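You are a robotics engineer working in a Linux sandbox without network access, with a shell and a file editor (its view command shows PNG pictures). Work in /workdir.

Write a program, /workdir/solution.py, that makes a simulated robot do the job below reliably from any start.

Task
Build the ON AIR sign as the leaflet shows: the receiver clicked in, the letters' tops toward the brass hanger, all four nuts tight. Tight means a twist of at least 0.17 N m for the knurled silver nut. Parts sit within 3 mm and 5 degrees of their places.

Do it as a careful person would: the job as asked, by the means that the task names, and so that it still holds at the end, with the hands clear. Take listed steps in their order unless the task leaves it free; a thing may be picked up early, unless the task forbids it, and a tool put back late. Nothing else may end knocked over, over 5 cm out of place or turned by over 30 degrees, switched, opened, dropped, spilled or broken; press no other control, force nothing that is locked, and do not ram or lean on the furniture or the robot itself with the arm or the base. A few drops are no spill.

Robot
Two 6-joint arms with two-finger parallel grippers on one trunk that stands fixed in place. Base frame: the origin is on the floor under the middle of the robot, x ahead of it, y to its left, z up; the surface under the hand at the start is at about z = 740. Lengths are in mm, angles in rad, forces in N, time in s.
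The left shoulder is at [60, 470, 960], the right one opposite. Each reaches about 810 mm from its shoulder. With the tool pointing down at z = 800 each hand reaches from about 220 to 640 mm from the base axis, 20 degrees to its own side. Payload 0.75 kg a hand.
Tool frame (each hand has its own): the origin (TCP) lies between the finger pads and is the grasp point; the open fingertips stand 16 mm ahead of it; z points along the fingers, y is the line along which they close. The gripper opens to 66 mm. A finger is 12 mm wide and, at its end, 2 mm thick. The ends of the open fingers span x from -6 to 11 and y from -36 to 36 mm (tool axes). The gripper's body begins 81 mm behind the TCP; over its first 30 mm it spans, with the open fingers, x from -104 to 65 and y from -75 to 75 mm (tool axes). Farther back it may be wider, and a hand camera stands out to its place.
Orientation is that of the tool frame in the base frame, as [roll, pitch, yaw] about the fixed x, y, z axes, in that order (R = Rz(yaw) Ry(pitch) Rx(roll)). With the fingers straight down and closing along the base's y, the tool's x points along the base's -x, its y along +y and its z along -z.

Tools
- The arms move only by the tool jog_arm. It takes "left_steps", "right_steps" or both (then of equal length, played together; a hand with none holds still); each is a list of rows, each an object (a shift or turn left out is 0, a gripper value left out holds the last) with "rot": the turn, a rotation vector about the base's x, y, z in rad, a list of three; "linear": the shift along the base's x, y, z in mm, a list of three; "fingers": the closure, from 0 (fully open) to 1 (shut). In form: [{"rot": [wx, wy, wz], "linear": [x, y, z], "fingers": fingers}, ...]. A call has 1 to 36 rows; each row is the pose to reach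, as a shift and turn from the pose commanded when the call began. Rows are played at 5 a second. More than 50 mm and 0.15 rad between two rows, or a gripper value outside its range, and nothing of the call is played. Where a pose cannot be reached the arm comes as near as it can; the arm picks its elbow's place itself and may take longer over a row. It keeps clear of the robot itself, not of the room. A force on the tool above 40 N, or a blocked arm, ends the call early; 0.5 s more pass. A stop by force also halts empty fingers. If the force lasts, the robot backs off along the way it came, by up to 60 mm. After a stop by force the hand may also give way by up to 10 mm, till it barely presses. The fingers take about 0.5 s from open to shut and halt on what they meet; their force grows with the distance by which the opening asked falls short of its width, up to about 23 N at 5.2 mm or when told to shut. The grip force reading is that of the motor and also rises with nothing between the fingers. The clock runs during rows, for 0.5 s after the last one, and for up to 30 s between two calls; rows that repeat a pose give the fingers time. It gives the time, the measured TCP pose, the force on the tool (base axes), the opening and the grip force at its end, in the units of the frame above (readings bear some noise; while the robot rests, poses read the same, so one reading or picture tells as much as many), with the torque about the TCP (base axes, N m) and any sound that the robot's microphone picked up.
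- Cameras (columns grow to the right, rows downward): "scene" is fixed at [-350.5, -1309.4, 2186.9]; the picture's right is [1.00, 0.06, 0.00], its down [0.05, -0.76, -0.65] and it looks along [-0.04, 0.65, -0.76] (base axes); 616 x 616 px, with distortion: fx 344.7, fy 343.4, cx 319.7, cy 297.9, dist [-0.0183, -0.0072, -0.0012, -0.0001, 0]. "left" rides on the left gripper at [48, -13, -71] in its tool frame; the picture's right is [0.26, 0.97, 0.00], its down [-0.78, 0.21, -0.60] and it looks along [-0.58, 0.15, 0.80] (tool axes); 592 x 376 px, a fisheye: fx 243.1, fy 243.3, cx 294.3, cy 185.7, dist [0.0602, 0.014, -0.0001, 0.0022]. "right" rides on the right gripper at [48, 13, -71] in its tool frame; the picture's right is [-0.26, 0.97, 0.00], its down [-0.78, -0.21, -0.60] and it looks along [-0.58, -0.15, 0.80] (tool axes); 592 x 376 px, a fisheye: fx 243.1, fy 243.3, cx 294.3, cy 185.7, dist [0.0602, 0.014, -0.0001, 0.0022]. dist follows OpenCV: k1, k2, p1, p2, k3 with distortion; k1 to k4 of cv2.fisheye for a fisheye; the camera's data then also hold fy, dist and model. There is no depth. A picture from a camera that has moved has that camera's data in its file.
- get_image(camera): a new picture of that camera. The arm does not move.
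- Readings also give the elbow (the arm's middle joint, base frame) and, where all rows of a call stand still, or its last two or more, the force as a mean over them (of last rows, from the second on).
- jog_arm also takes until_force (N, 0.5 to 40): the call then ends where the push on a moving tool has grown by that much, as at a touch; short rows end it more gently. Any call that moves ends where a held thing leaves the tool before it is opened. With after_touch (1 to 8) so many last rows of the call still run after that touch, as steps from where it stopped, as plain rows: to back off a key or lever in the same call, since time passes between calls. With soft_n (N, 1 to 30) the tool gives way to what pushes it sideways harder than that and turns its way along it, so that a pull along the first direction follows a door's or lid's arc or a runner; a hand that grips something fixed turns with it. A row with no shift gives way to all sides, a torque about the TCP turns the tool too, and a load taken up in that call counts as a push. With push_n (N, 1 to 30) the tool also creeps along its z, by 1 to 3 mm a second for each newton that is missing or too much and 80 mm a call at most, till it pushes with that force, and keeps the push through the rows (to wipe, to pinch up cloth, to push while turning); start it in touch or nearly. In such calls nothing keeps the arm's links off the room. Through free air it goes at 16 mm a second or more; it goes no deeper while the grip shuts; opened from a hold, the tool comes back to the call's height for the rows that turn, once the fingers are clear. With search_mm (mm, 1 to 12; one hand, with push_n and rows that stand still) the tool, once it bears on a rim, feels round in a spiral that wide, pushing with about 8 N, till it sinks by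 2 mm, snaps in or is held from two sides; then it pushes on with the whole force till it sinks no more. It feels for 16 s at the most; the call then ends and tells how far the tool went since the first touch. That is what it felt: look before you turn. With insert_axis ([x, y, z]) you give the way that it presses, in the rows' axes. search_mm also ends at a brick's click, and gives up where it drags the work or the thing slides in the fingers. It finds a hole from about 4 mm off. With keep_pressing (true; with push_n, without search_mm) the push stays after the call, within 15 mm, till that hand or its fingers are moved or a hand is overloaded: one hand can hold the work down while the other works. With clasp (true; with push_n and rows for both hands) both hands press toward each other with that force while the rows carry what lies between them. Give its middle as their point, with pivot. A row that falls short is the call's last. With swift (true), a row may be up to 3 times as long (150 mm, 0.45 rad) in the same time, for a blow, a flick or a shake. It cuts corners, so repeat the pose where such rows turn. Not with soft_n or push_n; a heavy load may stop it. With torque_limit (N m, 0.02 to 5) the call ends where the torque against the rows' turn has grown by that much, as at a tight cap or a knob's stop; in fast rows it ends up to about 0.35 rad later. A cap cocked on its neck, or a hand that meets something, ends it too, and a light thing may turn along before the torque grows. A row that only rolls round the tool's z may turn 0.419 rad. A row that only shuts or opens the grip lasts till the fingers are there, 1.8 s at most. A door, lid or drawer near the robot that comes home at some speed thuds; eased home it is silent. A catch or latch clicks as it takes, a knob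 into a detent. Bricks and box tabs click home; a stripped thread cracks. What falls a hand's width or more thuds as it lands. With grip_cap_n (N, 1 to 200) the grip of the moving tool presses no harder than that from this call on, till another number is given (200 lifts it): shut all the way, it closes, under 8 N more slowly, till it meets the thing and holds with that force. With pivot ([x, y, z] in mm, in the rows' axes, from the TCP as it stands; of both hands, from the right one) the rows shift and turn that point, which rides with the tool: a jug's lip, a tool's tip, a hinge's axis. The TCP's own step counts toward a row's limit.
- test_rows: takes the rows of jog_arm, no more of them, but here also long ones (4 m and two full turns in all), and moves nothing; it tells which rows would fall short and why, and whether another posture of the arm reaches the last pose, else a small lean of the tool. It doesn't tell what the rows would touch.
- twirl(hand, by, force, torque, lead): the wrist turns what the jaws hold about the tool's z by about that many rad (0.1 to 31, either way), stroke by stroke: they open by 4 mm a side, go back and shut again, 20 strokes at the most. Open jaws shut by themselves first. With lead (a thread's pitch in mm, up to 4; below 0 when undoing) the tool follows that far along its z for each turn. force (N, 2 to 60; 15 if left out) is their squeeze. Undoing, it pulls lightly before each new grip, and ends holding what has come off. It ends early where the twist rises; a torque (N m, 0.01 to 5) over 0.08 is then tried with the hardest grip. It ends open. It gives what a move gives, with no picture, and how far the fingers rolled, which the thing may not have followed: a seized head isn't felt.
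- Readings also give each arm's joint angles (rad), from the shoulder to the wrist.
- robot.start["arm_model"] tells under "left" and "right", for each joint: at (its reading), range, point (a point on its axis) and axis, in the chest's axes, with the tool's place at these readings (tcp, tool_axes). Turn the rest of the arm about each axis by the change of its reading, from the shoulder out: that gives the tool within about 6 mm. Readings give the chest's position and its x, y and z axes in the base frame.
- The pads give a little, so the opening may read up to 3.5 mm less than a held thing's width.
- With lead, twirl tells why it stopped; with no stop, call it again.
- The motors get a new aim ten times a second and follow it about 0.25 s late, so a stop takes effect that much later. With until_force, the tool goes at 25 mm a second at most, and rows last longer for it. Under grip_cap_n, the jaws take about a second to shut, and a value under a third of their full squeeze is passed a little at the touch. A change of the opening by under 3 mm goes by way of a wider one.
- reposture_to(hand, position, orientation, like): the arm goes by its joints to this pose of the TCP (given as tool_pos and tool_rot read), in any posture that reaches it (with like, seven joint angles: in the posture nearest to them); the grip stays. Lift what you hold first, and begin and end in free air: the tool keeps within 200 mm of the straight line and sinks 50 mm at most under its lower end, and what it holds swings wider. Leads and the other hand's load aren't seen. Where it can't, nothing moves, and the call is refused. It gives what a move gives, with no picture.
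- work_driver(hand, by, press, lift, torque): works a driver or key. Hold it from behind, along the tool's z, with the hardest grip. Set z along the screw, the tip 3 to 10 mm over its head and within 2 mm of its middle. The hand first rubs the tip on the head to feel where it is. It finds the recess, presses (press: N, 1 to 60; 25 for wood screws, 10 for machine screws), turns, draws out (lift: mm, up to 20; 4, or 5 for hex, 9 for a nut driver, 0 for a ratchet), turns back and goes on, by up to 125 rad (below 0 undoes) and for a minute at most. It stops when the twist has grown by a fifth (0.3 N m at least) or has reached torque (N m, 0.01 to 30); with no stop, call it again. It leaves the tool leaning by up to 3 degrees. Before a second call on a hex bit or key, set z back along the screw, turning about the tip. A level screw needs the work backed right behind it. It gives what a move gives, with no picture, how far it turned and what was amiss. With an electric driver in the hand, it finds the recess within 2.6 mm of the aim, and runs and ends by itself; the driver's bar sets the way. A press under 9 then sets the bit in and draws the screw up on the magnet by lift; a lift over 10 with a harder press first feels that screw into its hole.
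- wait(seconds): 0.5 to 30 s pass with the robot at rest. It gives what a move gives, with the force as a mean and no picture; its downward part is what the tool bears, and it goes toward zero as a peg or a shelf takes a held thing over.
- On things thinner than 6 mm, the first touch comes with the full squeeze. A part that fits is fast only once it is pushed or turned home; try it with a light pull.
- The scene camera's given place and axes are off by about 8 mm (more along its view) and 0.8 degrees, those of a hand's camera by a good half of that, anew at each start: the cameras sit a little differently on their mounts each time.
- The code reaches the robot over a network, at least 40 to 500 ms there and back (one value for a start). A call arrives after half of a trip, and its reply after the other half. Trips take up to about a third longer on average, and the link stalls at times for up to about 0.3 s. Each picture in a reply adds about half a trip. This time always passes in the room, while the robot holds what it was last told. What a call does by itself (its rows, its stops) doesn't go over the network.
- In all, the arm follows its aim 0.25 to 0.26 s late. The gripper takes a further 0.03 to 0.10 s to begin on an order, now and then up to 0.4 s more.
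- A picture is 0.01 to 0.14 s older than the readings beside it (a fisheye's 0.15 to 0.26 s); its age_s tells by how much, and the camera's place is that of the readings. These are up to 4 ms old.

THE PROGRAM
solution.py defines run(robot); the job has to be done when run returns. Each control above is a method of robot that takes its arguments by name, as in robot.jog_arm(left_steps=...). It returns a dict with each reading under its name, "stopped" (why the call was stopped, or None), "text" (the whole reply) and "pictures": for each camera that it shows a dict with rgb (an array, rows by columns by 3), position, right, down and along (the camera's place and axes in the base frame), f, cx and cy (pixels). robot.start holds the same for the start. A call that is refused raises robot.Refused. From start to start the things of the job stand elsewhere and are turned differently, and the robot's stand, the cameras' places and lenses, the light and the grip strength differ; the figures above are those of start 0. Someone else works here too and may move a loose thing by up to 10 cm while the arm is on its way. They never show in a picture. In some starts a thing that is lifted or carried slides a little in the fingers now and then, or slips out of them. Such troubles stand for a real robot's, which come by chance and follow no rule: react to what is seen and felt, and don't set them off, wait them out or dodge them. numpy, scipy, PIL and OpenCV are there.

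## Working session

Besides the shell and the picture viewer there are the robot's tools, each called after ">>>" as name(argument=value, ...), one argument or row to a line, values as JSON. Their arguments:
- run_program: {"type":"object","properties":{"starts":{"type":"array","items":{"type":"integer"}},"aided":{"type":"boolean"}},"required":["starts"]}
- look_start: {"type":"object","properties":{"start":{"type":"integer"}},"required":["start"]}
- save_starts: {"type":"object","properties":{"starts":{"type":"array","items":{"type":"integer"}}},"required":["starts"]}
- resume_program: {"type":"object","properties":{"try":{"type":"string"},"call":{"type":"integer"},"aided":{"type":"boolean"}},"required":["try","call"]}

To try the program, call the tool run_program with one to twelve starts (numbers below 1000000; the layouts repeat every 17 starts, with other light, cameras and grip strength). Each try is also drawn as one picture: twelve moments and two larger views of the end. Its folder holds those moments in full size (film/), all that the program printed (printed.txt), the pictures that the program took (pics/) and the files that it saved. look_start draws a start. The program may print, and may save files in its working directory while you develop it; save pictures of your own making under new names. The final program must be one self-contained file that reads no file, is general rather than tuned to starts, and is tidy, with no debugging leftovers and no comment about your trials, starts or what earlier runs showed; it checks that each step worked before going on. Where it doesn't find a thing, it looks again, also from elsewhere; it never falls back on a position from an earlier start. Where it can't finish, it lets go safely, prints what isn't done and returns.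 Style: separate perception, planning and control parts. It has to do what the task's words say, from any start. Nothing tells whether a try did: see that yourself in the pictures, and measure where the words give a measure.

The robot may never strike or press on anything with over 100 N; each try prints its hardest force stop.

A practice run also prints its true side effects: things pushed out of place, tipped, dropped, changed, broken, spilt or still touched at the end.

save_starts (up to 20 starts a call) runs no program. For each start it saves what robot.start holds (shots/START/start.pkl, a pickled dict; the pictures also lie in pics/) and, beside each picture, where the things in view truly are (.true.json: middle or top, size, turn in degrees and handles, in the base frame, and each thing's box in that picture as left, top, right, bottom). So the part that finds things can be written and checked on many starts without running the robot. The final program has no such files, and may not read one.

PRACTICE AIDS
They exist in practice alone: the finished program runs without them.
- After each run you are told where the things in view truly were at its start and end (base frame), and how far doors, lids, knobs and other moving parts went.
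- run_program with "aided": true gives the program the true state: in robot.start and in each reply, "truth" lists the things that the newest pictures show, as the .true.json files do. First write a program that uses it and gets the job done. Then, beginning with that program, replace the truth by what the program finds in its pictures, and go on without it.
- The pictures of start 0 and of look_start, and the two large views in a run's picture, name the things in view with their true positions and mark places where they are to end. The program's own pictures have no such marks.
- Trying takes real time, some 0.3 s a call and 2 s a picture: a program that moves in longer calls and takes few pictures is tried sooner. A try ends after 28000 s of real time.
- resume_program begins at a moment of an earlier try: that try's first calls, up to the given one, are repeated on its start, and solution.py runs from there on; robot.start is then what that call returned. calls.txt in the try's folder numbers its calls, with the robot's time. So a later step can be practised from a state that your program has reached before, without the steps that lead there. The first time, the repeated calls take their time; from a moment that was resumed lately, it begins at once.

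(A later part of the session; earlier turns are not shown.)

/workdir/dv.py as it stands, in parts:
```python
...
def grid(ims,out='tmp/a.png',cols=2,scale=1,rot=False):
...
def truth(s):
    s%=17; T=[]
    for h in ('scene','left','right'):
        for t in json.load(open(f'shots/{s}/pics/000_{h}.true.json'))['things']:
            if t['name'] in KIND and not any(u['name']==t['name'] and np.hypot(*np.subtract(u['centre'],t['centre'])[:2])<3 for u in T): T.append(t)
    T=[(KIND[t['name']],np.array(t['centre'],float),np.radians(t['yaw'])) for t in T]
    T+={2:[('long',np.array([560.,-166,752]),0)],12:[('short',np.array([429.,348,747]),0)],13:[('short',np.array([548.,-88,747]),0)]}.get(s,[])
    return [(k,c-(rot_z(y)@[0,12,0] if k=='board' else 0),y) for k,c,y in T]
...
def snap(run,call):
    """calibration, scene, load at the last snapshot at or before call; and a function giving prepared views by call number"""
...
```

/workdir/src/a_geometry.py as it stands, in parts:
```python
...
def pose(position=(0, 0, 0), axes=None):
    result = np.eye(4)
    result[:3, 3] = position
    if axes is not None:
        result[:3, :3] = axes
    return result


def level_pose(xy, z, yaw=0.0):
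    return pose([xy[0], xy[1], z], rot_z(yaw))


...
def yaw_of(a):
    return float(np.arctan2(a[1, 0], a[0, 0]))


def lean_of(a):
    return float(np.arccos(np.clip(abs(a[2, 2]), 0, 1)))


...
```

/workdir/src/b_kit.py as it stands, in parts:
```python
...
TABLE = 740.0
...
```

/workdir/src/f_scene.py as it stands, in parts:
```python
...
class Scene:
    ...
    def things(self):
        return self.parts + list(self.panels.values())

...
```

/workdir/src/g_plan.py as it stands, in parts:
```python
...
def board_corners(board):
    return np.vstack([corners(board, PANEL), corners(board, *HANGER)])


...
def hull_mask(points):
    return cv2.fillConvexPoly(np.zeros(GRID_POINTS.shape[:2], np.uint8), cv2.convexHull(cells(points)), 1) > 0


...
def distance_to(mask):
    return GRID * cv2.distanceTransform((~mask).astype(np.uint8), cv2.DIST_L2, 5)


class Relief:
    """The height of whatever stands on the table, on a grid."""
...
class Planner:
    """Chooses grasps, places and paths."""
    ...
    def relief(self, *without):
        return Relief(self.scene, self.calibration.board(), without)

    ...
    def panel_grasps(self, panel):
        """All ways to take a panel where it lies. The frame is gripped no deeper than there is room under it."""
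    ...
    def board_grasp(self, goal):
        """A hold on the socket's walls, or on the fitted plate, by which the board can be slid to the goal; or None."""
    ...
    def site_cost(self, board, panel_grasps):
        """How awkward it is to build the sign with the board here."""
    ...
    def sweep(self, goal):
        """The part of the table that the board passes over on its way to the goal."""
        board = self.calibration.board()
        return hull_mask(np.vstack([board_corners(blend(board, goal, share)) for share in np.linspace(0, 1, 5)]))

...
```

```bash
cd /workdir && cat src/b_kit.py src/f_scene.py src/dev.py
```

```text
# =====================================================================================
# The kit. A thing's own frame has its origin in the middle of its top face; the board's
# +y points to the hanger, the plate's +y to the tops of the letters.
# =====================================================================================

TABLE = 740.0
# The robot's stand: no table lies nearer than its front, and fingers keep out from under its top.
STAND_FRONT, STAND_TOP = 185.0, 851.0
PANEL = (100.0, 75.0)
HANGER = (14.0, 12.0), (0.0, 87.0)
WINDOW = (72.0, 47.0)
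SHEET = 5.0
STUDS = np.array([[84.0, 59.0], [-84.0, 59.0], [-84.0, -59.0], [84.0, -59.0]])
STUD_RADIUS, STUD_HEIGHT = 3.0, 55.0
SOCKET_AT, SOCKET_OUTER, SOCKET_INNER, SOCKET_HEIGHT = (0.0, -18.0), (25.6, 15.6), (22.8, 12.8), 6.0
RECEIVER = (22.0, 12.0)
HEIGHT = {"board": 14.0, "receiver": 17.0, "long": 25.0, "short": 14.0, "nut": 14.0, "frame": SHEET, "plate": SHEET}
RADIUS = {"long": 9.5, "short": 9.3, "nut": 12.5, "receiver": 25.0}
FACE_RADIUS = {"long": 9.55, "short": 9.3, "nut": 11.6}
BORE = {"long": 3.4, "short": 3.4, "frame": 3.5}
ROUND, PANELS = ("long", "short", "nut"), ("frame", "plate")
NAMES = {"board": "back board", "receiver": "receiver", "long": "long silver spacer", "frame": "gold frame",
         "short": "short black spacer", "plate": "lettered plate", "nut": "knurled nut"}
# The height of each part's top face over the board's, once it is in its place.
SEAT = {"receiver": 17.0, "long": 25.0, "frame": 30.0, "short": 44.0, "plate": 49.0, "nut": 63.0}
# How far each part goes down from meeting the studs' tips, or the socket's rim, to its place.
ENTRY = {kind: (SOCKET_HEIGHT if kind == "receiver" else STUD_HEIGHT) - SEAT[kind] + HEIGHT[kind] for kind in SEAT}

# The wooden H that the frame or the plate comes on: its bars' half sizes and middles.
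REST_BARS = [((7, 80), (55, 0)), ((7, 80), (-55, 0)), ((55, 7), (0, 0))]
REST_HEIGHT = 14.0

LETTER_RADIUS, LETTER_AXIS, LETTER_FOOT = 2.85, 10.0, 1.7
LETTER_STROKES = [(-42.9, 22.9, -42.9, 42.0), (-10.9, 22.9, -10.9, 42.0), (-35.3, 50.0, -17.3, 50.0),
                  (11.0, 4.9, 11.0, 53.0), (43.1, 4.9, 43.1, 53.0), (18.6, 48.9, 35.6, 8.8),
                  (-59.6, -51.8, -44.2, -7.4), (-22.1, -52.4, -37.3, -8.1), (-48.3, -38.8, -31.3, -38.8),
                  (0.0, -52.1, 0.0, -5.1), (24.0, -52.1, 24.0, -5.1), (28.8, -7.9, 41.8, -7.9),
                  (28.8, -30.0, 41.8, -29.6), (40.3, -36.6, 53.1, -51.9)]
LETTER_BOWS = [(-26.9, 24.7, 16.6, 200, 340), (42.0, -18.9, 10.7, -80, 80)]

# The fingers in tool axes, as (x, distance outward from half the opening, z).
FINGERTIP = 16.35
FINGER_HULLS = [
    [(-1.1, 0, 16.3), (9, 0, 16.3), (-0.5, 2, 16.3), (9, 2, 16.3), (-26.5, 7.3, -54), (20, 5.8, -40),
     (20, 27, -40), (-20, 27, -50), (20, 7.6, -58), (-24, 7.8, -59)],
    [(19, 5.8, -38), (19, 27, -38), (25, 6.5, -45), (25, 28, -45), (28.5, 7, -53), (28.5, 29, -53),
     (26, 8, -61), (26, 30, -61), (10, 7, -55), (10, 28, -55)],
    [(-26, 7.3, -55), (23, 7.5, -58), (23, 31, -58), (-26, 30, -55), (-20, 8, -70), (23, 8, -72),
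     (23, 32, -72), (-20, 30, -70)]]
GRIPPER_BOXES = [((-104, -75, -111), (65, 75, -81)), ((28, -36, -85), (66, 36, -62))]
OPEN = 66.0


def mouths(kind):
    """The points on a part's underside at which it meets the studs or the socket."""
    places = STUDS if kind in PANELS else np.zeros((1, 2))
    return np.c_[places, np.full(len(places), -HEIGHT[kind])]


def letter_spine(pitch):
    """Points along the middle of the letters, and the direction of the stroke at each."""
    points, along = [], []
    for stroke in LETTER_STROKES:
        a, b = np.array(stroke[:2]), np.array(stroke[2:])
        count = int(norm(b - a) / pitch)
        points.append(a + (np.arange(count)[:, None] + 0.5) / count * (b - a))
        along.append(np.tile((b - a) / norm(b - a), (count, 1)))
    for x, y, radius, first, last in LETTER_BOWS:
        angle = np.radians(np.linspace(first, last, int(35 / pitch)))
        points.append(np.c_[x + radius * np.cos(angle), y + radius * np.sin(angle)])
        along.append(np.c_[-np.sin(angle), np.cos(angle)])
    return np.vstack(points), np.vstack(along)


# =====================================================================================
# Perception: the sign as built so far, and what the hands hold
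# =====================================================================================

@dataclass
class Scene:
    """What lies where, and how far the sign has got. Its parts are (kind, stud) pairs; the stud may be None."""
    parts: list = field(default_factory=list)
    panels: dict = field(default_factory=dict)
    rests: dict = field(default_factory=dict)
    bare: np.ndarray = None
    edge: float = None
    fitted: set = field(default_factory=set)
    fastened: set = field(default_factory=set)
    nut_turns: dict = field(default_factory=dict)
    # Spots to look at again right away, spots that a panel used to cover, and spots where a grasp came to nothing.
    unsure: list = field(default_factory=list)
    uncovered: list = field(default_factory=list)
    misses: list = field(default_factory=list)

    def has(self, kind, stud=None):
        return (kind, stud) in self.fitted

    def misses_at(self, xy):
        return sum(norm(xy - spot) < 12 for spot in self.misses)

    def stack_height(self, stud):
        return max([0.0] + [SEAT[kind] for kind, at in self.fitted if at in (stud, None) and kind != "receiver"])

    def things(self):
        return self.parts + list(self.panels.values())

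    def loose(self, kind):
        return [part for part in self.parts if part.kind == kind and self.misses_at(part.xy) < 3]

    def add(self, thing):
        if thing.kind in PANELS:
            self.panels[thing.kind] = thing
        else:
            self.parts.append(thing)

    def remove(self, thing):
        self.parts = [part for part in self.parts if part is not thing]
        self.panels.pop(thing.kind, None)

    def doubt(self, thing):
        self.remove(thing)
        self.unsure.append(thing.xy)
        self.misses.append(thing.xy)


def lies_over(panel, xy, margin):
    return bool(np.all(np.abs(carry(inverse(panel), np.r_[xy, panel[2, 3]])[:2]) < np.add(PANEL, margin)))


def update_parts(scene, views, calibration):
    """Strikes off the parts that these views show to be gone, and adds the new ones."""
    def gone(part):
        face = carry(part.pose, edge_circle(np.zeros(3), 6.5, ANY, 12)[:, :3])
        return any(looks_bare(view, calibration.camera(view), face) > 0.9 for view in views
                   if norm(calibration.camera(view)[:3, 3] - part.pose[:3, 3]) < 330)

    covers = [calibration.board()] + [panel.pose for panel in scene.panels.values()]
    found = [part for part in spot_small_parts(views, calibration)
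             if part.weight > 0.15 and not any(lies_over(cover, part.xy, -2) for cover in covers)]
    kept = [old for old in scene.parts if all(norm(old.xy - new.xy) > 17 for new in found) and not gone(old)]
    scene.parts = found + kept
    trace("parts", *["%s(%d,%d)%.1f" % (part.kind, *part.xy, part.weight) for part in scene.parts])


def near_edge(wood, points):
    """Where the table begins, seen from the robot."""
    solid = np.lib.stride_tricks.sliding_window_view(wood[np.abs(points[:, 0, 1]) < 350], 5, axis=1).all(axis=2)
    return float(np.median(points[0, solid.argmax(axis=1), 0]))


def map_bare_table(scene, views, calibration):
    """Marks where there is table with nothing on it but the board or small parts."""
    likeness, points = mosaic(views, calibration, "table", TABLE, GRID)
    bare = np.nan_to_num(likeness) > 0.55
    if scene.edge is None:
        scene.edge = near_edge(bare, points)
    bare |= np.all(np.abs(carry(inverse(calibration.board()), points)[..., :2]) < np.add(PANEL, (12, 28)), axis=2)
    for part in scene.parts:
        bare |= norm(points[..., :2] - part.xy, axis=2) < RADIUS[part.kind] + 14
    bare = cv2.morphologyEx(bare.astype(np.uint8), cv2.MORPH_CLOSE, np.ones((4, 4), np.uint8))
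    bare = (bare > 0) & (points[..., 0] > scene.edge)
    scene.bare = bare if scene.bare is None else bare | scene.bare


def take_stock(scene, views, calibration):
    """Brings the scene up to date with these views."""
    for kind in PANELS:
        if kind not in scene.panels and not scene.has(kind):
            panel = spot_panel(views, calibration, kind)
            if panel is not None:
                scene.add(panel)
        if kind in scene.panels and scene.bare is None:
            rest = spot_rest(views, calibration, scene.panels[kind])
            if rest is not None:
                scene.rests[kind] = rest
    update_parts(scene, views, calibration)
    map_bare_table(scene, views, calibration)


def seat_pose(kind, stud=None):
    """A part's place on the board."""
    xy = SOCKET_AT if kind == "receiver" else (0, 0) if stud is None else STUDS[stud]
    return level_pose(xy, SEAT[kind])


def sign_outline(eye, scene, load=None):
    """The board with what is on it, less what is hidden. `load` is a held thing with its pose in the board's axes."""
    things = [Thing(kind, seat_pose(kind, stud)) for kind, stud in scene.fitted if kind != "receiver"]
    things += [] if load is None else [load]
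    edges = [board_outline(eye, scene.has("receiver"))]
    for stud, xy in enumerate(STUDS):
        if not scene.has("nut", stud):
            edges.append(stud_outline(eye, xy, scene.stack_height(stud)))
        if scene.has("short", stud):
            edges.append(foot_outline(eye, np.r_[xy, SEAT["frame"]], "short"))
    if scene.has("frame"):
        edges.append(lifted(fitted_frame_outline(eye - SEAT["frame"] * UP), SEAT["frame"]))
    edges = np.vstack(edges)
    for thing in things:
        edges = edges[~hides(thing.kind, thing.pose, eye, edges[:, :3])]
    if scene.has("plate"):
        letters = lifted(plate_outline(eye - SEAT["plate"] * UP)[::3], SEAT["plate"])
        if load is not None:
            letters = letters[~hides(load.kind, load.pose, eye, letters[:, :3])]
        edges = np.vstack([edges, letters])
    return edges


def track_board(view, calibration, scene, load=None):
    """The board as this view shows it, which also refines the calibration; None if it isn't near its place."""
    camera, guess = calibration.camera(view), calibration.board()
    over = load and Thing(load.kind, inverse(guess) @ calibration.tool(view.hand, view.q) @ load.pose)
    outline = functools.partial(sign_outline, scene=scene, load=over)
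    doubt = 2 * calibration.board_doubt(view) + spread(1.5, 0.1, 0.001, 0.015)
    play = 1.3 if scene.has("frame") else 0.8
    fit = fit_outline([(view, camera, outline)], guess, doubt, (5, 3, 2, 2), play)
    for span, turn in ((8, 0.06), (22, 0.2)):
        if fit.share < 0.72:
            start = slide_outline(view, camera, outline, guess, span, np.linspace(-turn, turn, 7))
            other = fit_outline([(view, camera, outline)], start, doubt, (5, 3, 2, 2), play)
            fit = other if other.agreeing > 1.1 * fit.agreeing and other.share > fit.share else fit
    change = step_between(guess, fit.pose)
    trace("board", view.hand, fit.shown, fit.share, change[:3], np.degrees(change[3:]))
    if fit.share < (0.5 if norm(change[:2]) < 4 else 0.62) or fit.agreeing < 25:
        return guess if fit.shown < 40 else None
    seen = inverse(camera) @ fit.pose
    calibration.loosen_board(0.3 + max(0.0, norm(change[:2]) - 1), 0.003 + abs(change[5]))
    calibration.learn(view, fit)
    return calibration.camera(view) @ seen


def find_board_again(views, calibration, scene):
    """Looks for the board, by the topmost panel on it, all round its last place. Tells whether it was found."""
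    last = calibration.board()
    kind, height = next((entry for entry in (("plate", SEAT["plate"] + LETTER_AXIS), ("frame", SEAT["frame"]))
                         if scene.has(entry[0])), ("board", 0.0))
    for spot in spot_flat_things(views, calibration, kind, last[2, 3] + height, 2, around(last[:2, 3], 260)):
        yaw = yaw_of(last) + wrapped(yaw_of(spot) - yaw_of(last), np.pi)
        calibration.set_board(level_pose(spot[:2, 3], 0, yaw), 6, 0.05)
        if sum(track_board(view, calibration, scene) is not None for view in views) > len(views) / 2:
            return True
    calibration.set_board(last, 6, 0.05)
    return False


def refit_part(view, camera, part, span):
    """A small part near where it was last seen, or None."""
    outline = OUTLINES[part.kind]
    turns = np.linspace(-0.15, 0.15, 5) if part.kind == "receiver" else (0.0,)
    start = slide_outline(view, camera, outline, part.pose, span, turns)
    fit = fit_outline([(view, camera, outline)], start, spread(4, 0.7, 0.01, 0.1), (5, 3, 2))
    trace("part", part.kind, fit.shown, fit.share, step_between(part.pose, fit.pose)[:3])
    if fit.share < 0.55 or fit.agreeing < 15:
        return None
    return level_pose(fit.pose[:2, 3], part.pose[2, 3], yaw_of(fit.pose if part.kind == "receiver" else part.pose))


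def gripped(thing, tool, grip):
    """A thing's pose in the tool's axes, once the closing fingers have centred it and squared it up."""
    held, planned = inverse(tool) @ thing.pose, inverse(grip)
    if thing.kind not in ROUND:
        held = pose(axes=rot_z(-rotvec(held[:3, :3] @ planned[:3, :3].T)[2])) @ held
    held[1, 3] = planned[1, 3]
    return held


def has_slid(kind, held, grip):
    """Whether a held thing has moved so far in the fingers that it had better be taken anew."""
    change = step_between(inverse(grip), held)
    shift, tilt = (3.5, 0.07) if kind == "nut" else (8.0, 0.2)
    return norm(change[:2]) > shift or norm(change[3:5]) > tilt


def measure_held(view, mount, kind, guess):
    """A held thing's pose in the tool's axes, or None where it isn't seen there."""
    outline = functools.partial(held_round_outline, kind=kind) if kind in ROUND else OUTLINES[kind]
    shots = [(view, mount, outline)]
    if kind in PANELS:
        fit = fit_outline(shots, guess, spread(3, 3, 0.05, 0.03), (12, 8, 5, 3, 2, 2))
    else:
        fit = fit_outline(shots, guess, spread(2, 1.5, 0.08, 0.03), (8, 5, 3, 2))
        if norm(step_between(guess, fit.pose)[3:5]) < 0.04:
            fit = fit_outline(shots, guess, spread(2, 0.7, 0.0005, 0.03), (8, 5, 3, 2))
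    if fit.share < 0.7:
        for tip in ((0, 0), (0.15, 0), (-0.15, 0), (0, 0.15), (0, -0.15)):
            start = slide_outline(view, mount, outline, guess @ pose(axes=rot([*tip, 0])), 8)
            other = fit_outline(shots, start, spread(4, 4, 0.12, 0.08), (10, 6, 4, 2, 2))
            fit = other if other.agreeing > 1.15 * fit.agreeing else fit
    change = step_between(guess, fit.pose)
    trace("held", kind, fit.shown, fit.share, fit.pose[:3, 3], change[:3], np.degrees(change[3:]))
    return fit.pose if fit.share > 0.5 else None


def seated_share(view, camera, board, kind, stud):
    """How much of a round part's outline the view shows in its place on the board."""
    outline = functools.partial(held_round_outline, kind=kind)
    fit = fit_outline([(view, camera, outline)], board @ seat_pose(kind, stud), spread(0.5, 0.5, 0.003, 0.003), (3, 2))
    trace("seated", kind, stud, fit.shown, fit.share, step_between(board @ seat_pose(kind, stud), fit.pose)[:3])
    return fit.share




class Recorder:
    def __init__(self, robot):
        self.robot, self.start, self.Refused, self.log = robot, robot.start, robot.Refused, []

    def __getattr__(self, name):
        def call(**k):
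            try:
                r = getattr(self.robot, name)(**k)
            except self.Refused as e:
                self.log.append((name, k, {'refused': str(e)})); raise
            self.log.append((name, k, r)); return r
        return call


_run, _init = run, Builder.__init__
TRACE, SNAPS, RESUME = [], {}, None


def snapshot(b):
    import copy
    t = lambda x: x and (x.kind, x.pose, x.weight)
    s = b.scene
    return copy.deepcopy(dict(cal={k: v for k, v in vars(b.calibration).items() if k != 'kinematics'}, arms={k: v for k, v in vars(b.arms).items() if k in ('q', 'lag', 'axis', 'clicked', 'nominal_mount')},
        parts=[t(p) for p in s.parts], panels={k: t(p) for k, p in s.panels.items()}, load={k: t(p) for k, p in b.load.items()},
        held={k: p and (vars(p.grasp), p.source) for k, p in b.load.items()}, job=dict(sited=b.sited, searches=b.searches),
        scene={k: v for k, v in vars(s).items() if k not in ('parts', 'panels')}))


def restore(b, d):
    t = lambda x: x and Thing(*x)
    vars(b.calibration).update(d['cal']); vars(b.arms).update(d['arms']); vars(b.scene).update(d['scene']); vars(b).update(d['job'])
    b.scene.parts = [t(p) for p in d['parts']]; b.scene.panels = {k: t(p) for k, p in d['panels'].items()}
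    b.load = {k: p and Load(*p, grasp=Grasp(**d['held'][k][0]), source=d['held'][k][1]) for k, p in d['load'].items()}


def _dev_init(self, robot):
    globals()['BUILDER'] = self
    if RESUME:
        import pickle, base64, zlib
        fake = dict(position=[0, 0, 0], right=[1, 0, 0], down=[0, 1, 0], along=[0, 0, 1])
        robot.start = dict(robot.start, pictures={h: fake for h in HANDS})
    _init(self, robot)
    if RESUME: restore(self, pickle.loads(zlib.decompress(base64.b64decode(RESUME))))


Builder.__init__ = _dev_init


def run(robot):
    import pickle, traceback
    rec = Recorder(robot)
    globals()['REC'] = rec
    try:
        _run(rec)
    except Exception:
        trace('CRASH', traceback.format_exc()); raise
    finally:
        pickle.dump((rec.start, rec.log), open('log.pkl', 'wb')); pickle.dump(SNAPS, open('snaps.pkl', 'wb'))
        if TRACE: open('trace.txt', 'w').write('\n'.join(TRACE) + '\n')


def trace(*a):
    np.set_printoptions(precision=2, suppress=True, linewidth=220)
    TRACE.append('%d ' % len(REC.log) + ' '.join('%.2f' % x if isinstance(x, float) else str(x) for x in a))
    if a[0] in ('STEP', 'FIT', 'SNAP', 'SETBACK', 'TAKE'): SNAPS[len(REC.log)] = snapshot(BUILDER)


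def said(r):
    import re
    return ' | '.join(l for l in r['text'].split('\n') if not re.match('(left|right)[_ ]|chest|t: ', l))


def trace_jog(arms, hand, options, reply):
    if reply["stopped"] or options or "heard" in reply["text"]:
        trace("jog", hand, options, arms.tool(hand)[:3, 3], reply[hand + "_wrist_force"], arms.gap(hand), said(reply))


def trace_aim(b, hand, mouth, height, point, rounds):
    load, tool = b.load[hand], b.arms.tool(hand); M = mouths(load.kind)
    off = carry(tool @ load.pose, M) + height * b.arms.dip_line(hand, point) - carry(mouth, M)
    trace("aim", load.kind, rounds, "h %.1f" % height, (off @ tool[:3, :3] * [1, 1, -1]).ravel(), "yaw %.2f" % np.degrees(step_between(mouth, tool @ load.pose)[5]))



def trace_seated(b, hand, kind, stud):
    if kind in ROUND:
        view = b.arms.look(hand); seated_share(view, b.calibration.camera(view), b.calibration.board(), kind, stud)
```

```bash
cd /workdir && cat dv.py t23.py t25.py lg.py; grep -E "SETBACK|STEP|parts|TAKE|SLIDE" runs/013_start123/trace.txt | head -20 | cut -c1-330
```

```text
import pickle,json,glob,sys,time
for f in sorted(glob.glob('/workdir/src/[a-z]_*.py')): exec(compile(open(f).read(),f,'exec'))
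np.set_printoptions(precision=2,suppress=True,linewidth=220)
def trace(*a): pass
def grid(ims,out='tmp/a.png',cols=2,scale=1,rot=False):
    ims=[cv2.resize(np.ascontiguousarray(np.clip(i[::-1,::-1] if rot else i,0,255).astype(np.uint8)),None,fx=scale,fy=scale,interpolation=cv2.INTER_CUBIC) for i in ims]
    ims=[np.dstack([i]*3) if i.ndim==2 else i for i in ims]
    h=max(i.shape[0] for i in ims); w=max(i.shape[1] for i in ims)
    M=np.zeros(((len(ims)+cols-1)//cols*h,cols*w,3),np.uint8)
    for k,i in enumerate(ims):
        M[k//cols*h:k//cols*h+i.shape[0],k%cols*w:k%cols*w+i.shape[1]]=i
        cv2.putText(M,str(k),(k%cols*w+3,k//cols*h+14),0,0.5,(255,255,0),1)
    cv2.imwrite(out,M[:,:,::-1])
def mkview(h,r,p): return View(h,np.array(r[h+'_joint angles'])[[0,1,3,4,5,6]],r[h+'_finger_gap'],Lens(p),cv2.GaussianBlur(p['rgb'].astype(np.float32),(0,0),.7))
def nominal(st,h):
    p=st['pictures'][h]; return inverse(pose(st[h+'_tool_pos'],Rotation.from_euler('xyz',st[h+'_tool_rot']).as_matrix()))@pose(p['position'],np.c_[p['right'],p['down'],p['along']])
def loadviews(run):
    st,log=pickle.load(open(f'runs/{run}/log.pkl','rb')); last=st; V=[]
    for i,(n,k,r) in enumerate(log):
        if 'left_tool_pos' in r: last=r
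        if n=='get_image' and k['camera']!='scene': v=mkview(k['camera'],last,r['pictures'][k['camera']]); v.i=i; v.truth=r.get('truth'); V.append(v)
    return st,V
KIND={'studded back board':'board','gold frame':'frame','lettered clear plate':'plate','long silver spacer':'long','short black spacer':'short','white receiver':'receiver','knurled silver nut':'nut'}
def truth(s):
    s%=17; T=[]
    for h in ('scene','left','right'):
        for t in json.load(open(f'shots/{s}/pics/000_{h}.true.json'))['things']:
            if t['name'] in KIND and not any(u['name']==t['name'] and np.hypot(*np.subtract(u['centre'],t['centre'])[:2])<3 for u in T): T.append(t)
    T=[(KIND[t['name']],np.array(t['centre'],float),np.radians(t['yaw'])) for t in T]
    T+={2:[('long',np.array([560.,-166,752]),0)],12:[('short',np.array([429.,348,747]),0)],13:[('short',np.array([548.,-88,747]),0)]}.get(s,[])
    return [(k,c-(rot_z(y)@[0,12,0] if k=='board' else 0),y) for k,c,y in T]
def overlay(v,cam,items,scale=2,gamma=.8):
    im=cv2.resize((255*(v.image/255.)**gamma).astype(np.uint8),None,fx=scale,fy=scale,interpolation=cv2.INTER_CUBIC)
    for outline,T in items:
        seen=inverse(cam)@T; E=outline(inverse(seen)[:3,3]); f=find_edges(v,seen,E,2)
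        if f is None: continue
        uv=v.lens.project(carry(seen,f[0])); r=((f[1]-uv)*f[2]).sum(1)
        for u,w,e in zip(uv,f[3],r): cv2.circle(im,tuple(int(round(a)) for a in (u+.5)*scale-.5),1,(0,220,0) if w>0 and abs(e)<.8 else (255,0,255),-1)
    return im
_VC={}
def snap(run,call):
    """calibration, scene, load at the last snapshot at or before call; and a function giving prepared views by call number"""
    S=pickle.load(open(f'runs/{run}/snaps.pkl','rb')); d=S[max(k for k in S if k<=call)]
    t=lambda x: x and Thing(*x)
    C=Calibration(); vars(C).update(d['cal']); sc=Scene(); vars(sc).update(d['scene'])
    sc.parts=[t(p) for p in d['parts']]; sc.panels={k:t(p) for k,p in d['panels'].items()}
    if run not in _VC: _VC.clear(); _VC[run]={v.i+1:v for v in loadviews(run)[1]}
    def view(i):
        v=_VC[run][i]
        if v.blind is None: v.blind=v.lens.blind(C.mount[v.hand],v.gap); v.wood=table_colour(v,C.camera(v))
        return v
    return C,sc,{k:t(p) for k,p in d['load'].items()},view
def true_board(v):
    for t in v.truth or []:
        if 'board' in t['name']: y=np.radians(t['yaw']); return level_pose(np.array(t['centre'])-rot_z(y)@[0,12,0],754,y)
from t14 import *
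for s in eval(sys.argv[1]):
    C,S,P=scene_of(s); t0=time.time(); b=C.board(); g=P.site(); t1=time.time()-t0
    if g is None: print(s,'NO SITE'); continue
    gr=P.board_grasp(g); n=len(P.in_the_way(P.sweep(g))); C.set_board(g,1,.01); o=[]
    for k,p in S.panels.items():
        r=P.panel_grasp(p); o.append('%s %s l%.2f c%.1f'%(k,r.hand[0],lean_of(r.grip),r.cost) if r else k+' NONE')
    print(s,'%.1fs'%t1,'edge',S.edge,g[:2,3],'yaw %d turn %d'%(np.degrees(yaw_of(g)),np.degrees(step_between(b,g)[5])),'move %d'%norm(g[:2,3]-b[:2,3]),'brink %d'%P.brink(g),P.reaches(g).round(),gr.hand[0],'l%.2f'%lean_of(gr.grip),'way',n,o,flush=True)
import sys
from dv import *
run=sys.argv[1]; a,b=int(sys.argv[2]),int(sys.argv[3])
st,log=pickle.load(open(f'runs/{run}/log.pkl','rb'))
S=pickle.load(open(f'runs/{run}/snaps.pkl','rb')); d=S[min(k for k in S if k>=b)] if max(S)>=b else S[max(S)]
C=Calibration(); vars(C).update(d['cal'])
hand=sys.argv[4]
for i in range(a,b+1):
    n,k,r=log[i-1]
    if n!='jog_arm': print(i,n); continue
    if hand+'_steps' not in k: continue
    q=np.array(r[hand+'_joint angles'])[[0,1,3,4,5,6]]; T=C.tool(hand,q); B=C.board()
    tip=carry(inverse(B)@T,[0,0,12]); az=np.degrees(np.arctan2(*(inverse(B)@T)[[1,0],1]))
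    tr=r.get('truth') or []
    nuts=[t for t in tr if 'nut' in t['name'] and t['centre'][2]>790]; bd=[t for t in tr if 'board' in t['name']]
    rows=k[hand+'_steps']
    print(i,len(rows),'f%.2f'%rows[-1].get('fingers',-1),'tip',tip.round(1),'az%4.0f'%az,'lean',np.degrees(T[:2,2]).round(1),'q5 %.2f'%q[5],'gap',r[hand+'_finger_gap'],r[hand+'_finger_force'],'F',r[hand+'_wrist_force'],'Mz',r[hand+'_moment'][2],[(t['centre'],t['yaw']) for t in nuts][-1:],[(t['centre'][:2],t['yaw']) for t in bd],(r['stopped'] or '')[:70])
import pickle,sys,re
def load(run): return pickle.load(open(f'/workdir/runs/{run}/log.pkl','rb'))
if __name__=='__main__':
    st,log=load(sys.argv[1])
    for i in map(int,sys.argv[2:]):
        n,k,r=log[i-1]; k={a:(b if 'steps' not in a else (len(b),b[-1])) for a,b in k.items()}
        print(i,n,k); print('   ',{a:b for a,b in r.items() if not re.match('left_|right_|chest|truth|pictures|text',a)}); print('   ',' | '.join(l for l in r['text'].split('\n') if not re.match('(left|right)_(tool|joint|elbow)|chest',l)))
0 STEP receiver [None] t 0.00
42 parts nut(351,3)2.6 receiver(353,58)2.3 nut(349,-53)2.1 long(291,7)2.0 short(490,179)1.5 long(359,134)1.3 long(357,205)1.1 nut(299,169)1.0 long(380,-347)0.8 nut(385,363)0.8 short(291,-307)0.7 short(422,-357)0.6 short(337,313)0.6
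42 STEP receiver [None] t 74.40
42 SETBACK no place was found for the back board t 74.40
44 STEP receiver [None] t 91.50
44 SETBACK no place was found for the back board t 91.50
46 STEP receiver [None] t 94.10
46 SETBACK no place was found for the back board t 94.10
48 STEP receiver [None] t 96.80
48 SETBACK no place was found for the back board t 96.80
50 STEP receiver [None] t 99.40
50 SETBACK no place was found for the back board t 99.40
52 STEP receiver [None] t 102.10
52 SETBACK no place was found for the back board t 102.10
54 STEP receiver [None] t 104.80
54 SETBACK no place was found for the back board t 104.80
56 STEP receiver [None] t 107.40
56 SETBACK no place was found for the back board t 107.40
58 STEP receiver [None] t 110.10
58 SETBACK no place was found for the back board t 110.10
```

```bash
cd /workdir && cat src/a_geometry.py src/d_calib.py
```

```text
"""Builds the ON AIR sign.

Parts of this file: geometry and the kit's measures, perception, planning, control, the job.
Lengths are in mm, angles in rad. A pose is a 4 x 4 matrix; a step is six numbers, a shift and
a rotation vector in the pose's own axes.
"""
import functools
import itertools
import re
from dataclasses import dataclass, field, replace

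import cv2
import numpy as np
from scipy.spatial import cKDTree
from scipy.spatial.transform import Rotation

# =====================================================================================
# Geometry
# =====================================================================================

HANDS = ("left", "right")
UP = np.array([0.0, 0.0, 1.0])
norm = np.linalg.norm


def rot(vector):
    return cv2.Rodrigues(np.array(vector, float))[0]


def rotvec(matrix):
    return Rotation.from_matrix(matrix).as_rotvec()


def rot_x(angle):
    return rot([angle, 0, 0])


def rot_y(angle):
    return rot([0, angle, 0])


def rot_z(angle):
    return rot([0, 0, angle])


def pose(position=(0, 0, 0), axes=None):
    result = np.eye(4)
    result[:3, 3] = position
    if axes is not None:
        result[:3, :3] = axes
    return result


def level_pose(xy, z, yaw=0.0):
    return pose([xy[0], xy[1], z], rot_z(yaw))


def inverse(a):
    return pose(-a[:3, :3].T @ a[:3, 3], a[:3, :3].T)


def stepped(a, step):
    return a @ pose(step[:3], rot(step[3:]))


def step_between(a, b):
    change = inverse(a) @ b
    return np.r_[change[:3, 3], rotvec(change[:3, :3])]


def raised(a, height):
    return pose([0, 0, height]) @ a


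def blend(a, b, share):
    return stepped(a, share * step_between(a, b))


def carry(a, points):
    return np.asarray(points, float) @ a[:3, :3].T + a[:3, 3]


def adjoint(a):
    """Turns a step in the axes of `a` into the same motion in the axes that `a` is given in."""
    axes = a[:3, :3]
    return np.block([[axes, np.cross(a[:3, 3], axes.T).T], [np.zeros((3, 3)), axes]])


def yaw_of(a):
    return float(np.arctan2(a[1, 0], a[0, 0]))


def lean_of(a):
    return float(np.arccos(np.clip(abs(a[2, 2]), 0, 1)))


def wrapped(angle, period=2 * np.pi):
    return (angle + period / 2) % period - period / 2


def spread(shift, height, lean, yaw):
    """Covariance of a step, from its standard deviations."""
    return np.diag(np.square([shift, shift, height, lean, lean, yaw]))


class Kinematics:
    """One arm as its motors see it: joint angles to the tool's pose and back."""

    UPPER_ARM, FOREARM, HAND = np.array([60.0, 0.0, 300.0]), 300.0, 199.7
    TOOL_AXES = np.array([[0.0, 0, 1], [0, 1, 0], [-1, 0, 0]])
    LOW = np.array([-3.0, -1.75, 0.45, -3.0, -1.75, -2.95])
    HIGH = np.array([3.0, 1.18, 3.0, 3.0, 2.12, 2.95])

    def __init__(self, hand):
        self.sign = -1 if hand == "left" else 1
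        self.shoulder = np.array([60.0, -470.0 * self.sign, 960.0])

    def forward(self, q):
        axes = rot_z(self.sign * q[0]) @ rot_y(q[1])
        elbow = self.shoulder + axes @ self.UPPER_ARM
        axes = axes @ rot_y(q[2] - np.pi / 2)
        wrist = elbow + self.FOREARM * axes[:, 0]
        axes = axes @ rot_x(self.sign * q[3]) @ rot_y(q[4]) @ rot_x(self.sign * q[5])
        return pose(wrist + self.HAND * axes[:, 0], axes @ self.TOOL_AXES)

    def backward(self, tool):
        """Joint angles with the elbow up, or None where the wrist is out of reach."""
        wrist = tool[:3, 3] - self.HAND * tool[:3, 2] - self.shoulder
        far, upper, fore = norm(wrist), norm(self.UPPER_ARM), self.FOREARM
        if not 50 < far < upper + fore:
            return None
        heading = np.arctan2(wrist[1], wrist[0])
        kink = np.arctan2(self.UPPER_ARM[0], self.UPPER_ARM[2])
        rise = np.arcsin(wrist[2] / far) + np.arccos((upper**2 + far**2 - fore**2) / (2 * upper * far))
        shoulder = np.pi / 2 - kink - rise
        elbow = np.pi + kink - np.arccos((upper**2 + fore**2 - far**2) / (2 * upper * fore))
        rest = (rot_z(heading) @ rot_y(shoulder + elbow - np.pi / 2)).T @ tool[:3, :3] @ self.TOOL_AXES.T
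        return np.array([self.sign * heading, shoulder, elbow,
                         self.sign * np.arctan2(rest[1, 0], -rest[2, 0]),
                         np.arccos(np.clip(rest[0, 0], -1, 1)),
                         self.sign * np.arctan2(rest[0, 1], rest[0, 2])])

    def slopes(self, q, point):
        """How a point on the tool shifts, and the tool turns, with each joint."""
        here = self.forward(q)
        moved = [self.forward(q + 1e-5 * unit) for unit in np.eye(6)]
        return np.array([np.r_[carry(there, point) - carry(here, point), rotvec(there[:3, :3] @ here[:3, :3].T)]
                         for there in moved]).T / 1e-5

    def roll_room(self, q):
        """How far the wrist can still turn clockwise, and anticlockwise, as seen from behind the tool."""
        return self.HIGH[5] - self.sign * q[5], self.sign * q[5] - self.LOW[5]

    def allows(self, q):
        return q is not None and bool(np.all(q > self.LOW) and np.all(q < self.HIGH)) \
            and q[4] > 0.3 and abs(q[3]) < 1.5


def tool_pose(position, yaw=0.0, lean=0.0):
    """Fingers down with the camera looking along `yaw`, then leaning that way by `lean`."""
    return pose(position, rot_z(yaw) @ rot_y(-lean) @ np.diag([-1.0, 1.0, -1.0]))


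# =====================================================================================
# Perception: where the hands and the board truly are
# =====================================================================================

class Calibration:
    """A Kalman filter over each arm's errors (joint offsets, shoulder pose) and the board's place."""

    ARM = {"left": slice(0, 12), "right": slice(12, 24)}
    BOARD = slice(24, 27)
    ARM_DOUBT = np.array([0.015, 0.02, 0.02, 0.04, 0.04, 0.04, 2, 2, 4, 0.004, 0.004, 0.002])
    PICTURE_NOISE = spread(0.7, 0.7, 0.004, 0.004)

    def __init__(self):
        self.kinematics = {hand: Kinematics(hand) for hand in HANDS}
        self.mount = {}
        self.state = np.zeros(27)
        self.covariance = np.diag(np.r_[self.ARM_DOUBT, self.ARM_DOUBT, 1, 1, 1] ** 2)

    def _stand(self, hand, state):
        shoulder = pose(self.kinematics[hand].shoulder)
        return stepped(shoulder, state[self.ARM[hand]][6:]) @ inverse(shoulder)

    def tool(self, hand, q, state=None):
        state = self.state if state is None else state
        return self._stand(hand, state) @ self.kinematics[hand].forward(q + state[self.ARM[hand]][:6])

    def joints(self, hand, tool):
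        """The joint readings at which the tool truly has this pose, or None."""
        q = self.kinematics[hand].backward(inverse(self._stand(hand, self.state)) @ tool)
        return None if q is None else q - self.state[self.ARM[hand]][:6]

    def camera(self, view, state=None):
        return self.tool(view.hand, view.q, state) @ self.mount[view.hand]

    def board(self, state=None):
        x, y, yaw = (self.state if state is None else state)[self.BOARD]
        return level_pose((x, y), TABLE + HEIGHT["board"], yaw)

    def loosen_board(self, shift, yaw):
        self.covariance[self.BOARD, self.BOARD] += np.diag(np.square([shift, shift, yaw]))

    def set_board(self, board, shift, yaw):
        self.state[self.BOARD] = board[0, 3], board[1, 3], yaw_of(board)
        self.covariance[self.BOARD, :] = self.covariance[:, self.BOARD] = 0
        self.loosen_board(shift, yaw)

    def _linearised(self, view, state):
        """The board in the view's camera, how that changes with the state, and the arm's own scatter."""
        def seen(at):
            return inverse(self.camera(view, at)) @ self.board(at)
        here, slope = seen(state), np.zeros((6, 27))
        for i in itertools.chain(range(27)[self.ARM[view.hand]], range(27)[self.BOARD]):
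            slope[:, i] = step_between(here, seen(state + 1e-5 * np.eye(27)[i])) / 1e-5
        lever = adjoint(inverse(self.board(state)) @ self.tool(view.hand, view.q, state))
        return here, slope, lever @ self.PICTURE_NOISE @ lever.T

    def board_doubt(self, view):
        _, slope, noise = self._linearised(view, self.state)
        return slope @ self.covariance @ slope.T + noise

    def learn(self, view, fit):
        """Takes in a fit of the board that was made with the present state."""
        seen = inverse(self.camera(view)) @ fit.pose
        fit_noise = np.linalg.inv(fit.firmness / 6 + np.linalg.inv(spread(30, 30, 0.3, 0.3)))
        state = self.state
        for _ in range(2):
            here, slope, noise = self._linearised(view, state)
            miss = step_between(here, seen) + slope @ (state - self.state)
            total = np.linalg.inv(slope @ self.covariance @ slope.T + noise + fit_noise)
            gain = self.covariance @ slope.T @ total
            state = self.state + gain @ miss
        self.state, self.covariance = state, self.covariance - gain @ slope @ self.covariance
        self.covariance = (self.covariance + self.covariance.T) / 2
```

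```bash
cd /workdir && cat > t43.py <<'E'
from dv import *
run=sys.argv[1]; C,S,L,view=snap(run,int(sys.argv[2])); P=Planner(C,S)
b=C.board(); print('board',b[:2,3],np.degrees(yaw_of(b)),'edge',S.edge)
for k,p in S.panels.items(): print(k,p.pose[:3,3],np.degrees(yaw_of(p.pose)),np.degrees(lean_of(p.pose)))
for k,p in S.rests.items(): print('rest',k,p[:3,3],np.degrees(yaw_of(p)))
R=P.relief().height
im=np.dstack([S.bare*120]*3).astype(np.uint8); im[R>TABLE]=np.c_[np.clip((R[R>TABLE]-TABLE)*6+100,0,255),np.zeros((R>TABLE).sum()),np.zeros((R>TABLE).sum())]
rests = Relief(S, None, S.things()).height > TABLE
im[rests,2]=255
grid([im.transpose(1,0,2)[::-1,::-1]],scale=2,cols=1)
board=b
blocked = (distance_to(rests) < 7) & (distance_to(hull_mask(board_corners(board))) > 3)
goals = [level_pose((x, y), board[2, 3], yaw_of(board) + turn) for x in range(290, 400, 12) for y in range(-60, 61, 20) for turn in np.radians(np.arange(-90, 91, 15))]
pg={kind: P.panel_grasps(panel) for kind, panel in S.panels.items()}
c=[P.site_cost(g,pg) for g in goals]; ok=[g for g,x in zip(goals,c) if np.isfinite(x)]
ok2=[g for g in ok if not (blocked&P.sweep(g)).any()]
print(len(goals),len(ok),len(ok2),sum(P.board_grasp(g) is not None for g in ok2[:40]))
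for g in ok2[:10]: print(g[:2,3],np.degrees(yaw_of(g)))
E
python t43.py 013_start123 42; python -c "
from dv import *
print([(k,c,np.degrees(y).round()) for k,c,y in truth(4) if k in ('board','plate','frame')])"; cat t14.py
```

```text
board [543.71  11.69] -4.381636886682056 edge 258.0
frame [544.62 344.02 758.71] 90.50324416923678 0.20826892044522322
plate [ 432.2  -184.37  755.62] -173.3083010306757 5.900222722384928
rest frame [540.62 344.02 754.  ] 90.0
rest plate [ 544.2  -196.37  754.  ] 90.0
910 50 33 0
[350. -20.] -94.38163688668206
[350. -20.] 85.61836311331794
[350.   0.] -94.38163688668206
[350.   0.] 85.61836311331794
[350.  20.] -94.38163688668206
[350.  20.] 85.61836311331794
[350.  40.] -94.38163688668206
[350.  40.] 85.61836311331794
[350.  60.] -94.38163688668206
[350.  60.] 85.61836311331794
[('board', array([541.95,   8.05, 774.  ]), np.float64(-5.0)), ('frame', array([545., 340., 757.]), np.float64(-90.0)), ('plate', array([ 428., -187.,  759.]), np.float64(-174.0))]
from dv import *
import dv
BARE=pickle.load(open('/workdir/tmp/bare.pkl','rb'))
def scene_of(s):
    T=truth(s); C=Calibration(); S=Scene(); rests={}
    for k,c,y in T:
        if k=='board': C.set_board(level_pose(c,754,y),1,.01)
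        elif k in PANELS: S.panels[k]=Thing(k,level_pose(c,759,y))
        else: S.parts.append(Thing(k,level_pose(c,TABLE+HEIGHT[k],y)))
    f=S.panels['frame'].xy; S.rests={'frame':level_pose(f,754,np.pi/2),'plate':level_pose(f-[0,540],754,np.pi/2)}
    g=GRID_POINTS; S.bare=(g[...,0]>200)&(g[...,0]<615)&(g[...,1]>-470)&(g[...,1]<560)
    S.edge=205.
    if s%17 in BARE:
        b,S.edge,r=BARE[s%17]; S.bare=b&(g[...,0]>S.edge); S.rests=dict(r)
    S.parts=[p for p in S.parts if not lies_over(S.panels['plate'].pose,p.xy,-2)]
    return C,S,Planner(C,S)
if __name__=='__main__':
  for s in range(17):
    C,S,P=scene_of(s); t0=time.time(); g=P.site(); t1=time.time()-t0
    if g is None: print(s,'NO SITE'); continue
    gr=P.board_grasp(g); sw=P.sweep(g); way=P.in_the_way(sw); o=[]
    for p in way:
        t0=time.time(); r=P.transfer(p,P.nearer_hand(p.xy),sw); t2=time.time()-t0
        if r is None: o.append(p.kind+' NONE'); continue
        o.append('%s %s l%.2f c%.1f->%d,%d'%(p.kind,r[0].hand[0],lean_of(r[0].grip),r[0].cost,*r[1][:2,3])); p.pose=r[1]
    print(s,'%.1fs %.1fs'%(t1,t2),g[:2,3],'turn %d'%np.degrees(step_between(C.board(),g)[5]),'cost %.1f'%P.site_cost(g),gr.hand,'lean %.2f w %d c %.1f'%(lean_of(gr.grip),gr.width,gr.cost),o)
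```

View /workdir/tmp/a.png

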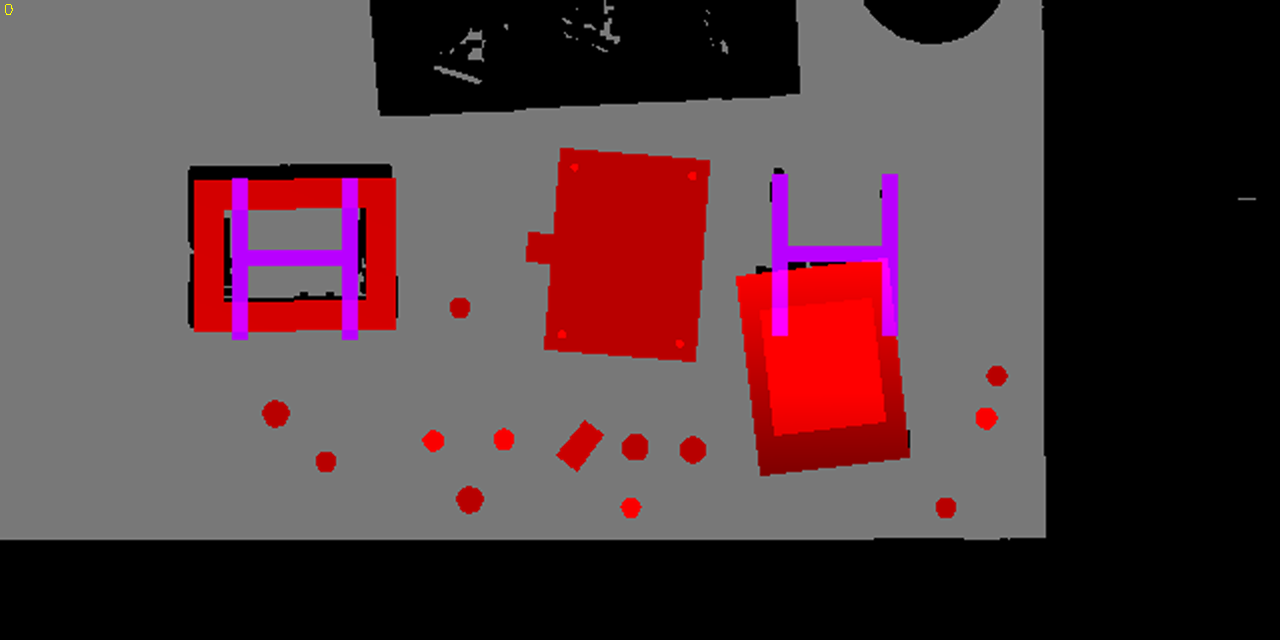

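```bash
cd /workdir && grep -E "SETBACK|STEP|parts|TAKE|SLIDE|FIT| put " runs/013_start127/trace.txt | cut -c1-250 | head -90
```

```text
0 STEP receiver [None] t 0.00
42 parts short(387,-29)1.9 nut(321,-9)1.8 short(381,-114)1.5 long(342,-121)1.4 nut(360,174)1.2 long(437,117)1.2 nut(296,-145)1.1 short(558,68)1.1 receiver(627,73)0.6 nut(413,374)0.6 long(411,279)0.6 long(324,-360)0.4
42 STEP receiver [None] t 72.40
42 TAKE short right [387.21 -29.34] lean 0.15 cost 0.02
60 put [0.7  1.23 0.62] 0.13
63 TAKE nut right [321.87  -9.18] lean 0.00 cost 0.13
80 put [-0.26 -1.28 -0.81] 0.64
83 TAKE short right [ 381.95 -114.22] lean 0.00 cost 0.01
96 put [-1.04 -0.71  0.4 ] 0.34
99 TAKE long right [ 342.42 -121.61] lean 0.00 cost 0.00
112 put [-0.88 -0.73 -0.71] 0.55
115 TAKE short left [558.6   68.19] lean 0.45 cost 0.63
130 put [-0.24 -1.12  1.88] 0.59
133 SLIDE right [338.   0. 754.] 0.30 31.20
151 STEP receiver [None] t 279.20
151 TAKE receiver left [627.85  73.97] lean 0.68 cost 2.22
165 put [ 1.01  0.06 -0.39] 1.20
168 STEP receiver [None] t 314.10
168 TAKE receiver left [349.75 251.85] lean 0.00 cost 0.04
177 FIT receiver None left 538.14
201 STEP long [0, 1, 2, 3] t 366.70
201 TAKE long left [411.33 279.66] lean 0.00 cost 0.00
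210 FIT long 2 left 445.29
238 STEP long [0, 1, 3] t 421.40
238 TAKE long right [ 391.16 -448.43] lean 0.00 cost 0.00
250 FIT long 3 right 447.41
269 STEP long [0, 1] t 474.30
269 TAKE long right [ 324.85 -360.53] lean 0.00 cost 0.00
281 FIT long 0 right 510.52
297 STEP long [1] t 515.90
297 TAKE long left [437.71 117.63] lean 0.00 cost 0.10
309 FIT long 1 left 520.90
329 STEP frame [None] t 561.60
329 TAKE frame left [547.18 239.3 ] lean 0.00 cost 0.12
338 FIT frame None left 548.98
355 STEP short [0, 1, 2, 3] t 602.00
355 TAKE short right [ 345.25 -182.36] lean 0.00 cost 0.00
370 FIT short 3 right 444.85
394 STEP short [0, 1, 2] t 660.40
394 TAKE short left [424.05 168.55] lean 0.00 cost 0.00
404 FIT short 2 left 447.78
432 SETBACK the short black spacer stuck on its way down t 738.10
437 put [ 1.09 -3.54  5.19] 0.52
437 SETBACK the short black spacer met something as it was put down t 752.10
442 put [ 3.22 -1.23  4.69] 0.56
448 STEP short [0, 1, 2] t 775.10
448 TAKE short left [428.13 165.54] lean 0.00 cost 0.00
453 SETBACK the short black spacer was no longer in its place t 785.90
463 parts nut(362,173)1.0 short(478,105)0.3 nut(296,-145)1.1 nut(413,374)0.6 nut(304,-224)1.0 short(327,-280)1.0
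463 STEP short [0, 1, 2] t 812.40
463 TAKE short right [ 327.19 -280.59] lean 0.00 cost 0.00
475 FIT short 0 right 507.28
495 STEP short [1, 2] t 862.90
495 TAKE short left [478.58 105.06] lean 0.00 cost 0.93
509 FIT short 2 left 448.88
536 STEP short [1] t 925.00
540 parts nut(417,374)0.2 nut(363,171)0.2 nut(296,-145)1.1 nut(304,-224)1.0
540 STEP short [1] t 935.90
540 TAKE plate right [ 447.77 -309.13] lean 0.20 cost 2.51
554 put [-0.5   0.69 -0.48] 0.15
557 STEP short [1] t 969.30
561 parts short(407,-394)0.3 nut(304,-224)0.2 nut(417,374)0.2 nut(363,171)0.2 nut(296,-145)1.1
561 STEP short [1] t 978.10
561 TAKE short right [ 407.3  -394.29] lean 0.00 cost 0.00
576 put [-1.42  1.22  1.2 ] 0.20
579 STEP short [1] t 1008.50
579 TAKE short right [ 351.33 -150.74] lean 0.76 cost 0.89
591 SETBACK the right arm fell short of a pose t 1032.80
596 put [ 4.26 -2.28  0.98] 0.62
601 STEP short [1] t 1058.20
601 TAKE short right [ 355.81 -151.08] lean 0.45 cost 0.61
614 put [-3.23 -0.58  0.28] 0.76
617 STEP short [1] t 1087.40
617 TAKE short left [469.09  31.69] lean 0.30 cost 1.68
636 put [-0.02  0.81  0.58] 0.26
639 STEP short [1] t 1128.00
639 TAKE short left [439.82 136.66] lean 0.00 cost 0.01
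648 FIT short 1 left 523.63
672 STEP plate [None] t 1189.30
672 TAKE plate right [528.26 -90.95] lean 0.20 cost 4.11
686 FIT plate None right 545.56
712 STEP nut [0, 1, 2, 3] t 1250.00
712 TAKE nut right [ 304.41 -224.01] lean 0.00 cost 0.00
721 FIT nut 3 right 443.67
778 STEP nut [0, 1, 2] t 1391.40
778 TAKE nut left [417.31 374.43] lean 0.00 cost 0.00
782 SETBACK the knurled nut was no longer in its place t 1397.50
790 parts nut(416,373)0.9 nut(363,171)0.2 nut(296,-145)1.1
790 STEP nut [0, 1, 2] t 1413.80
790 TAKE nut left [363.22 171.79] lean 0.00 cost 0.00
```

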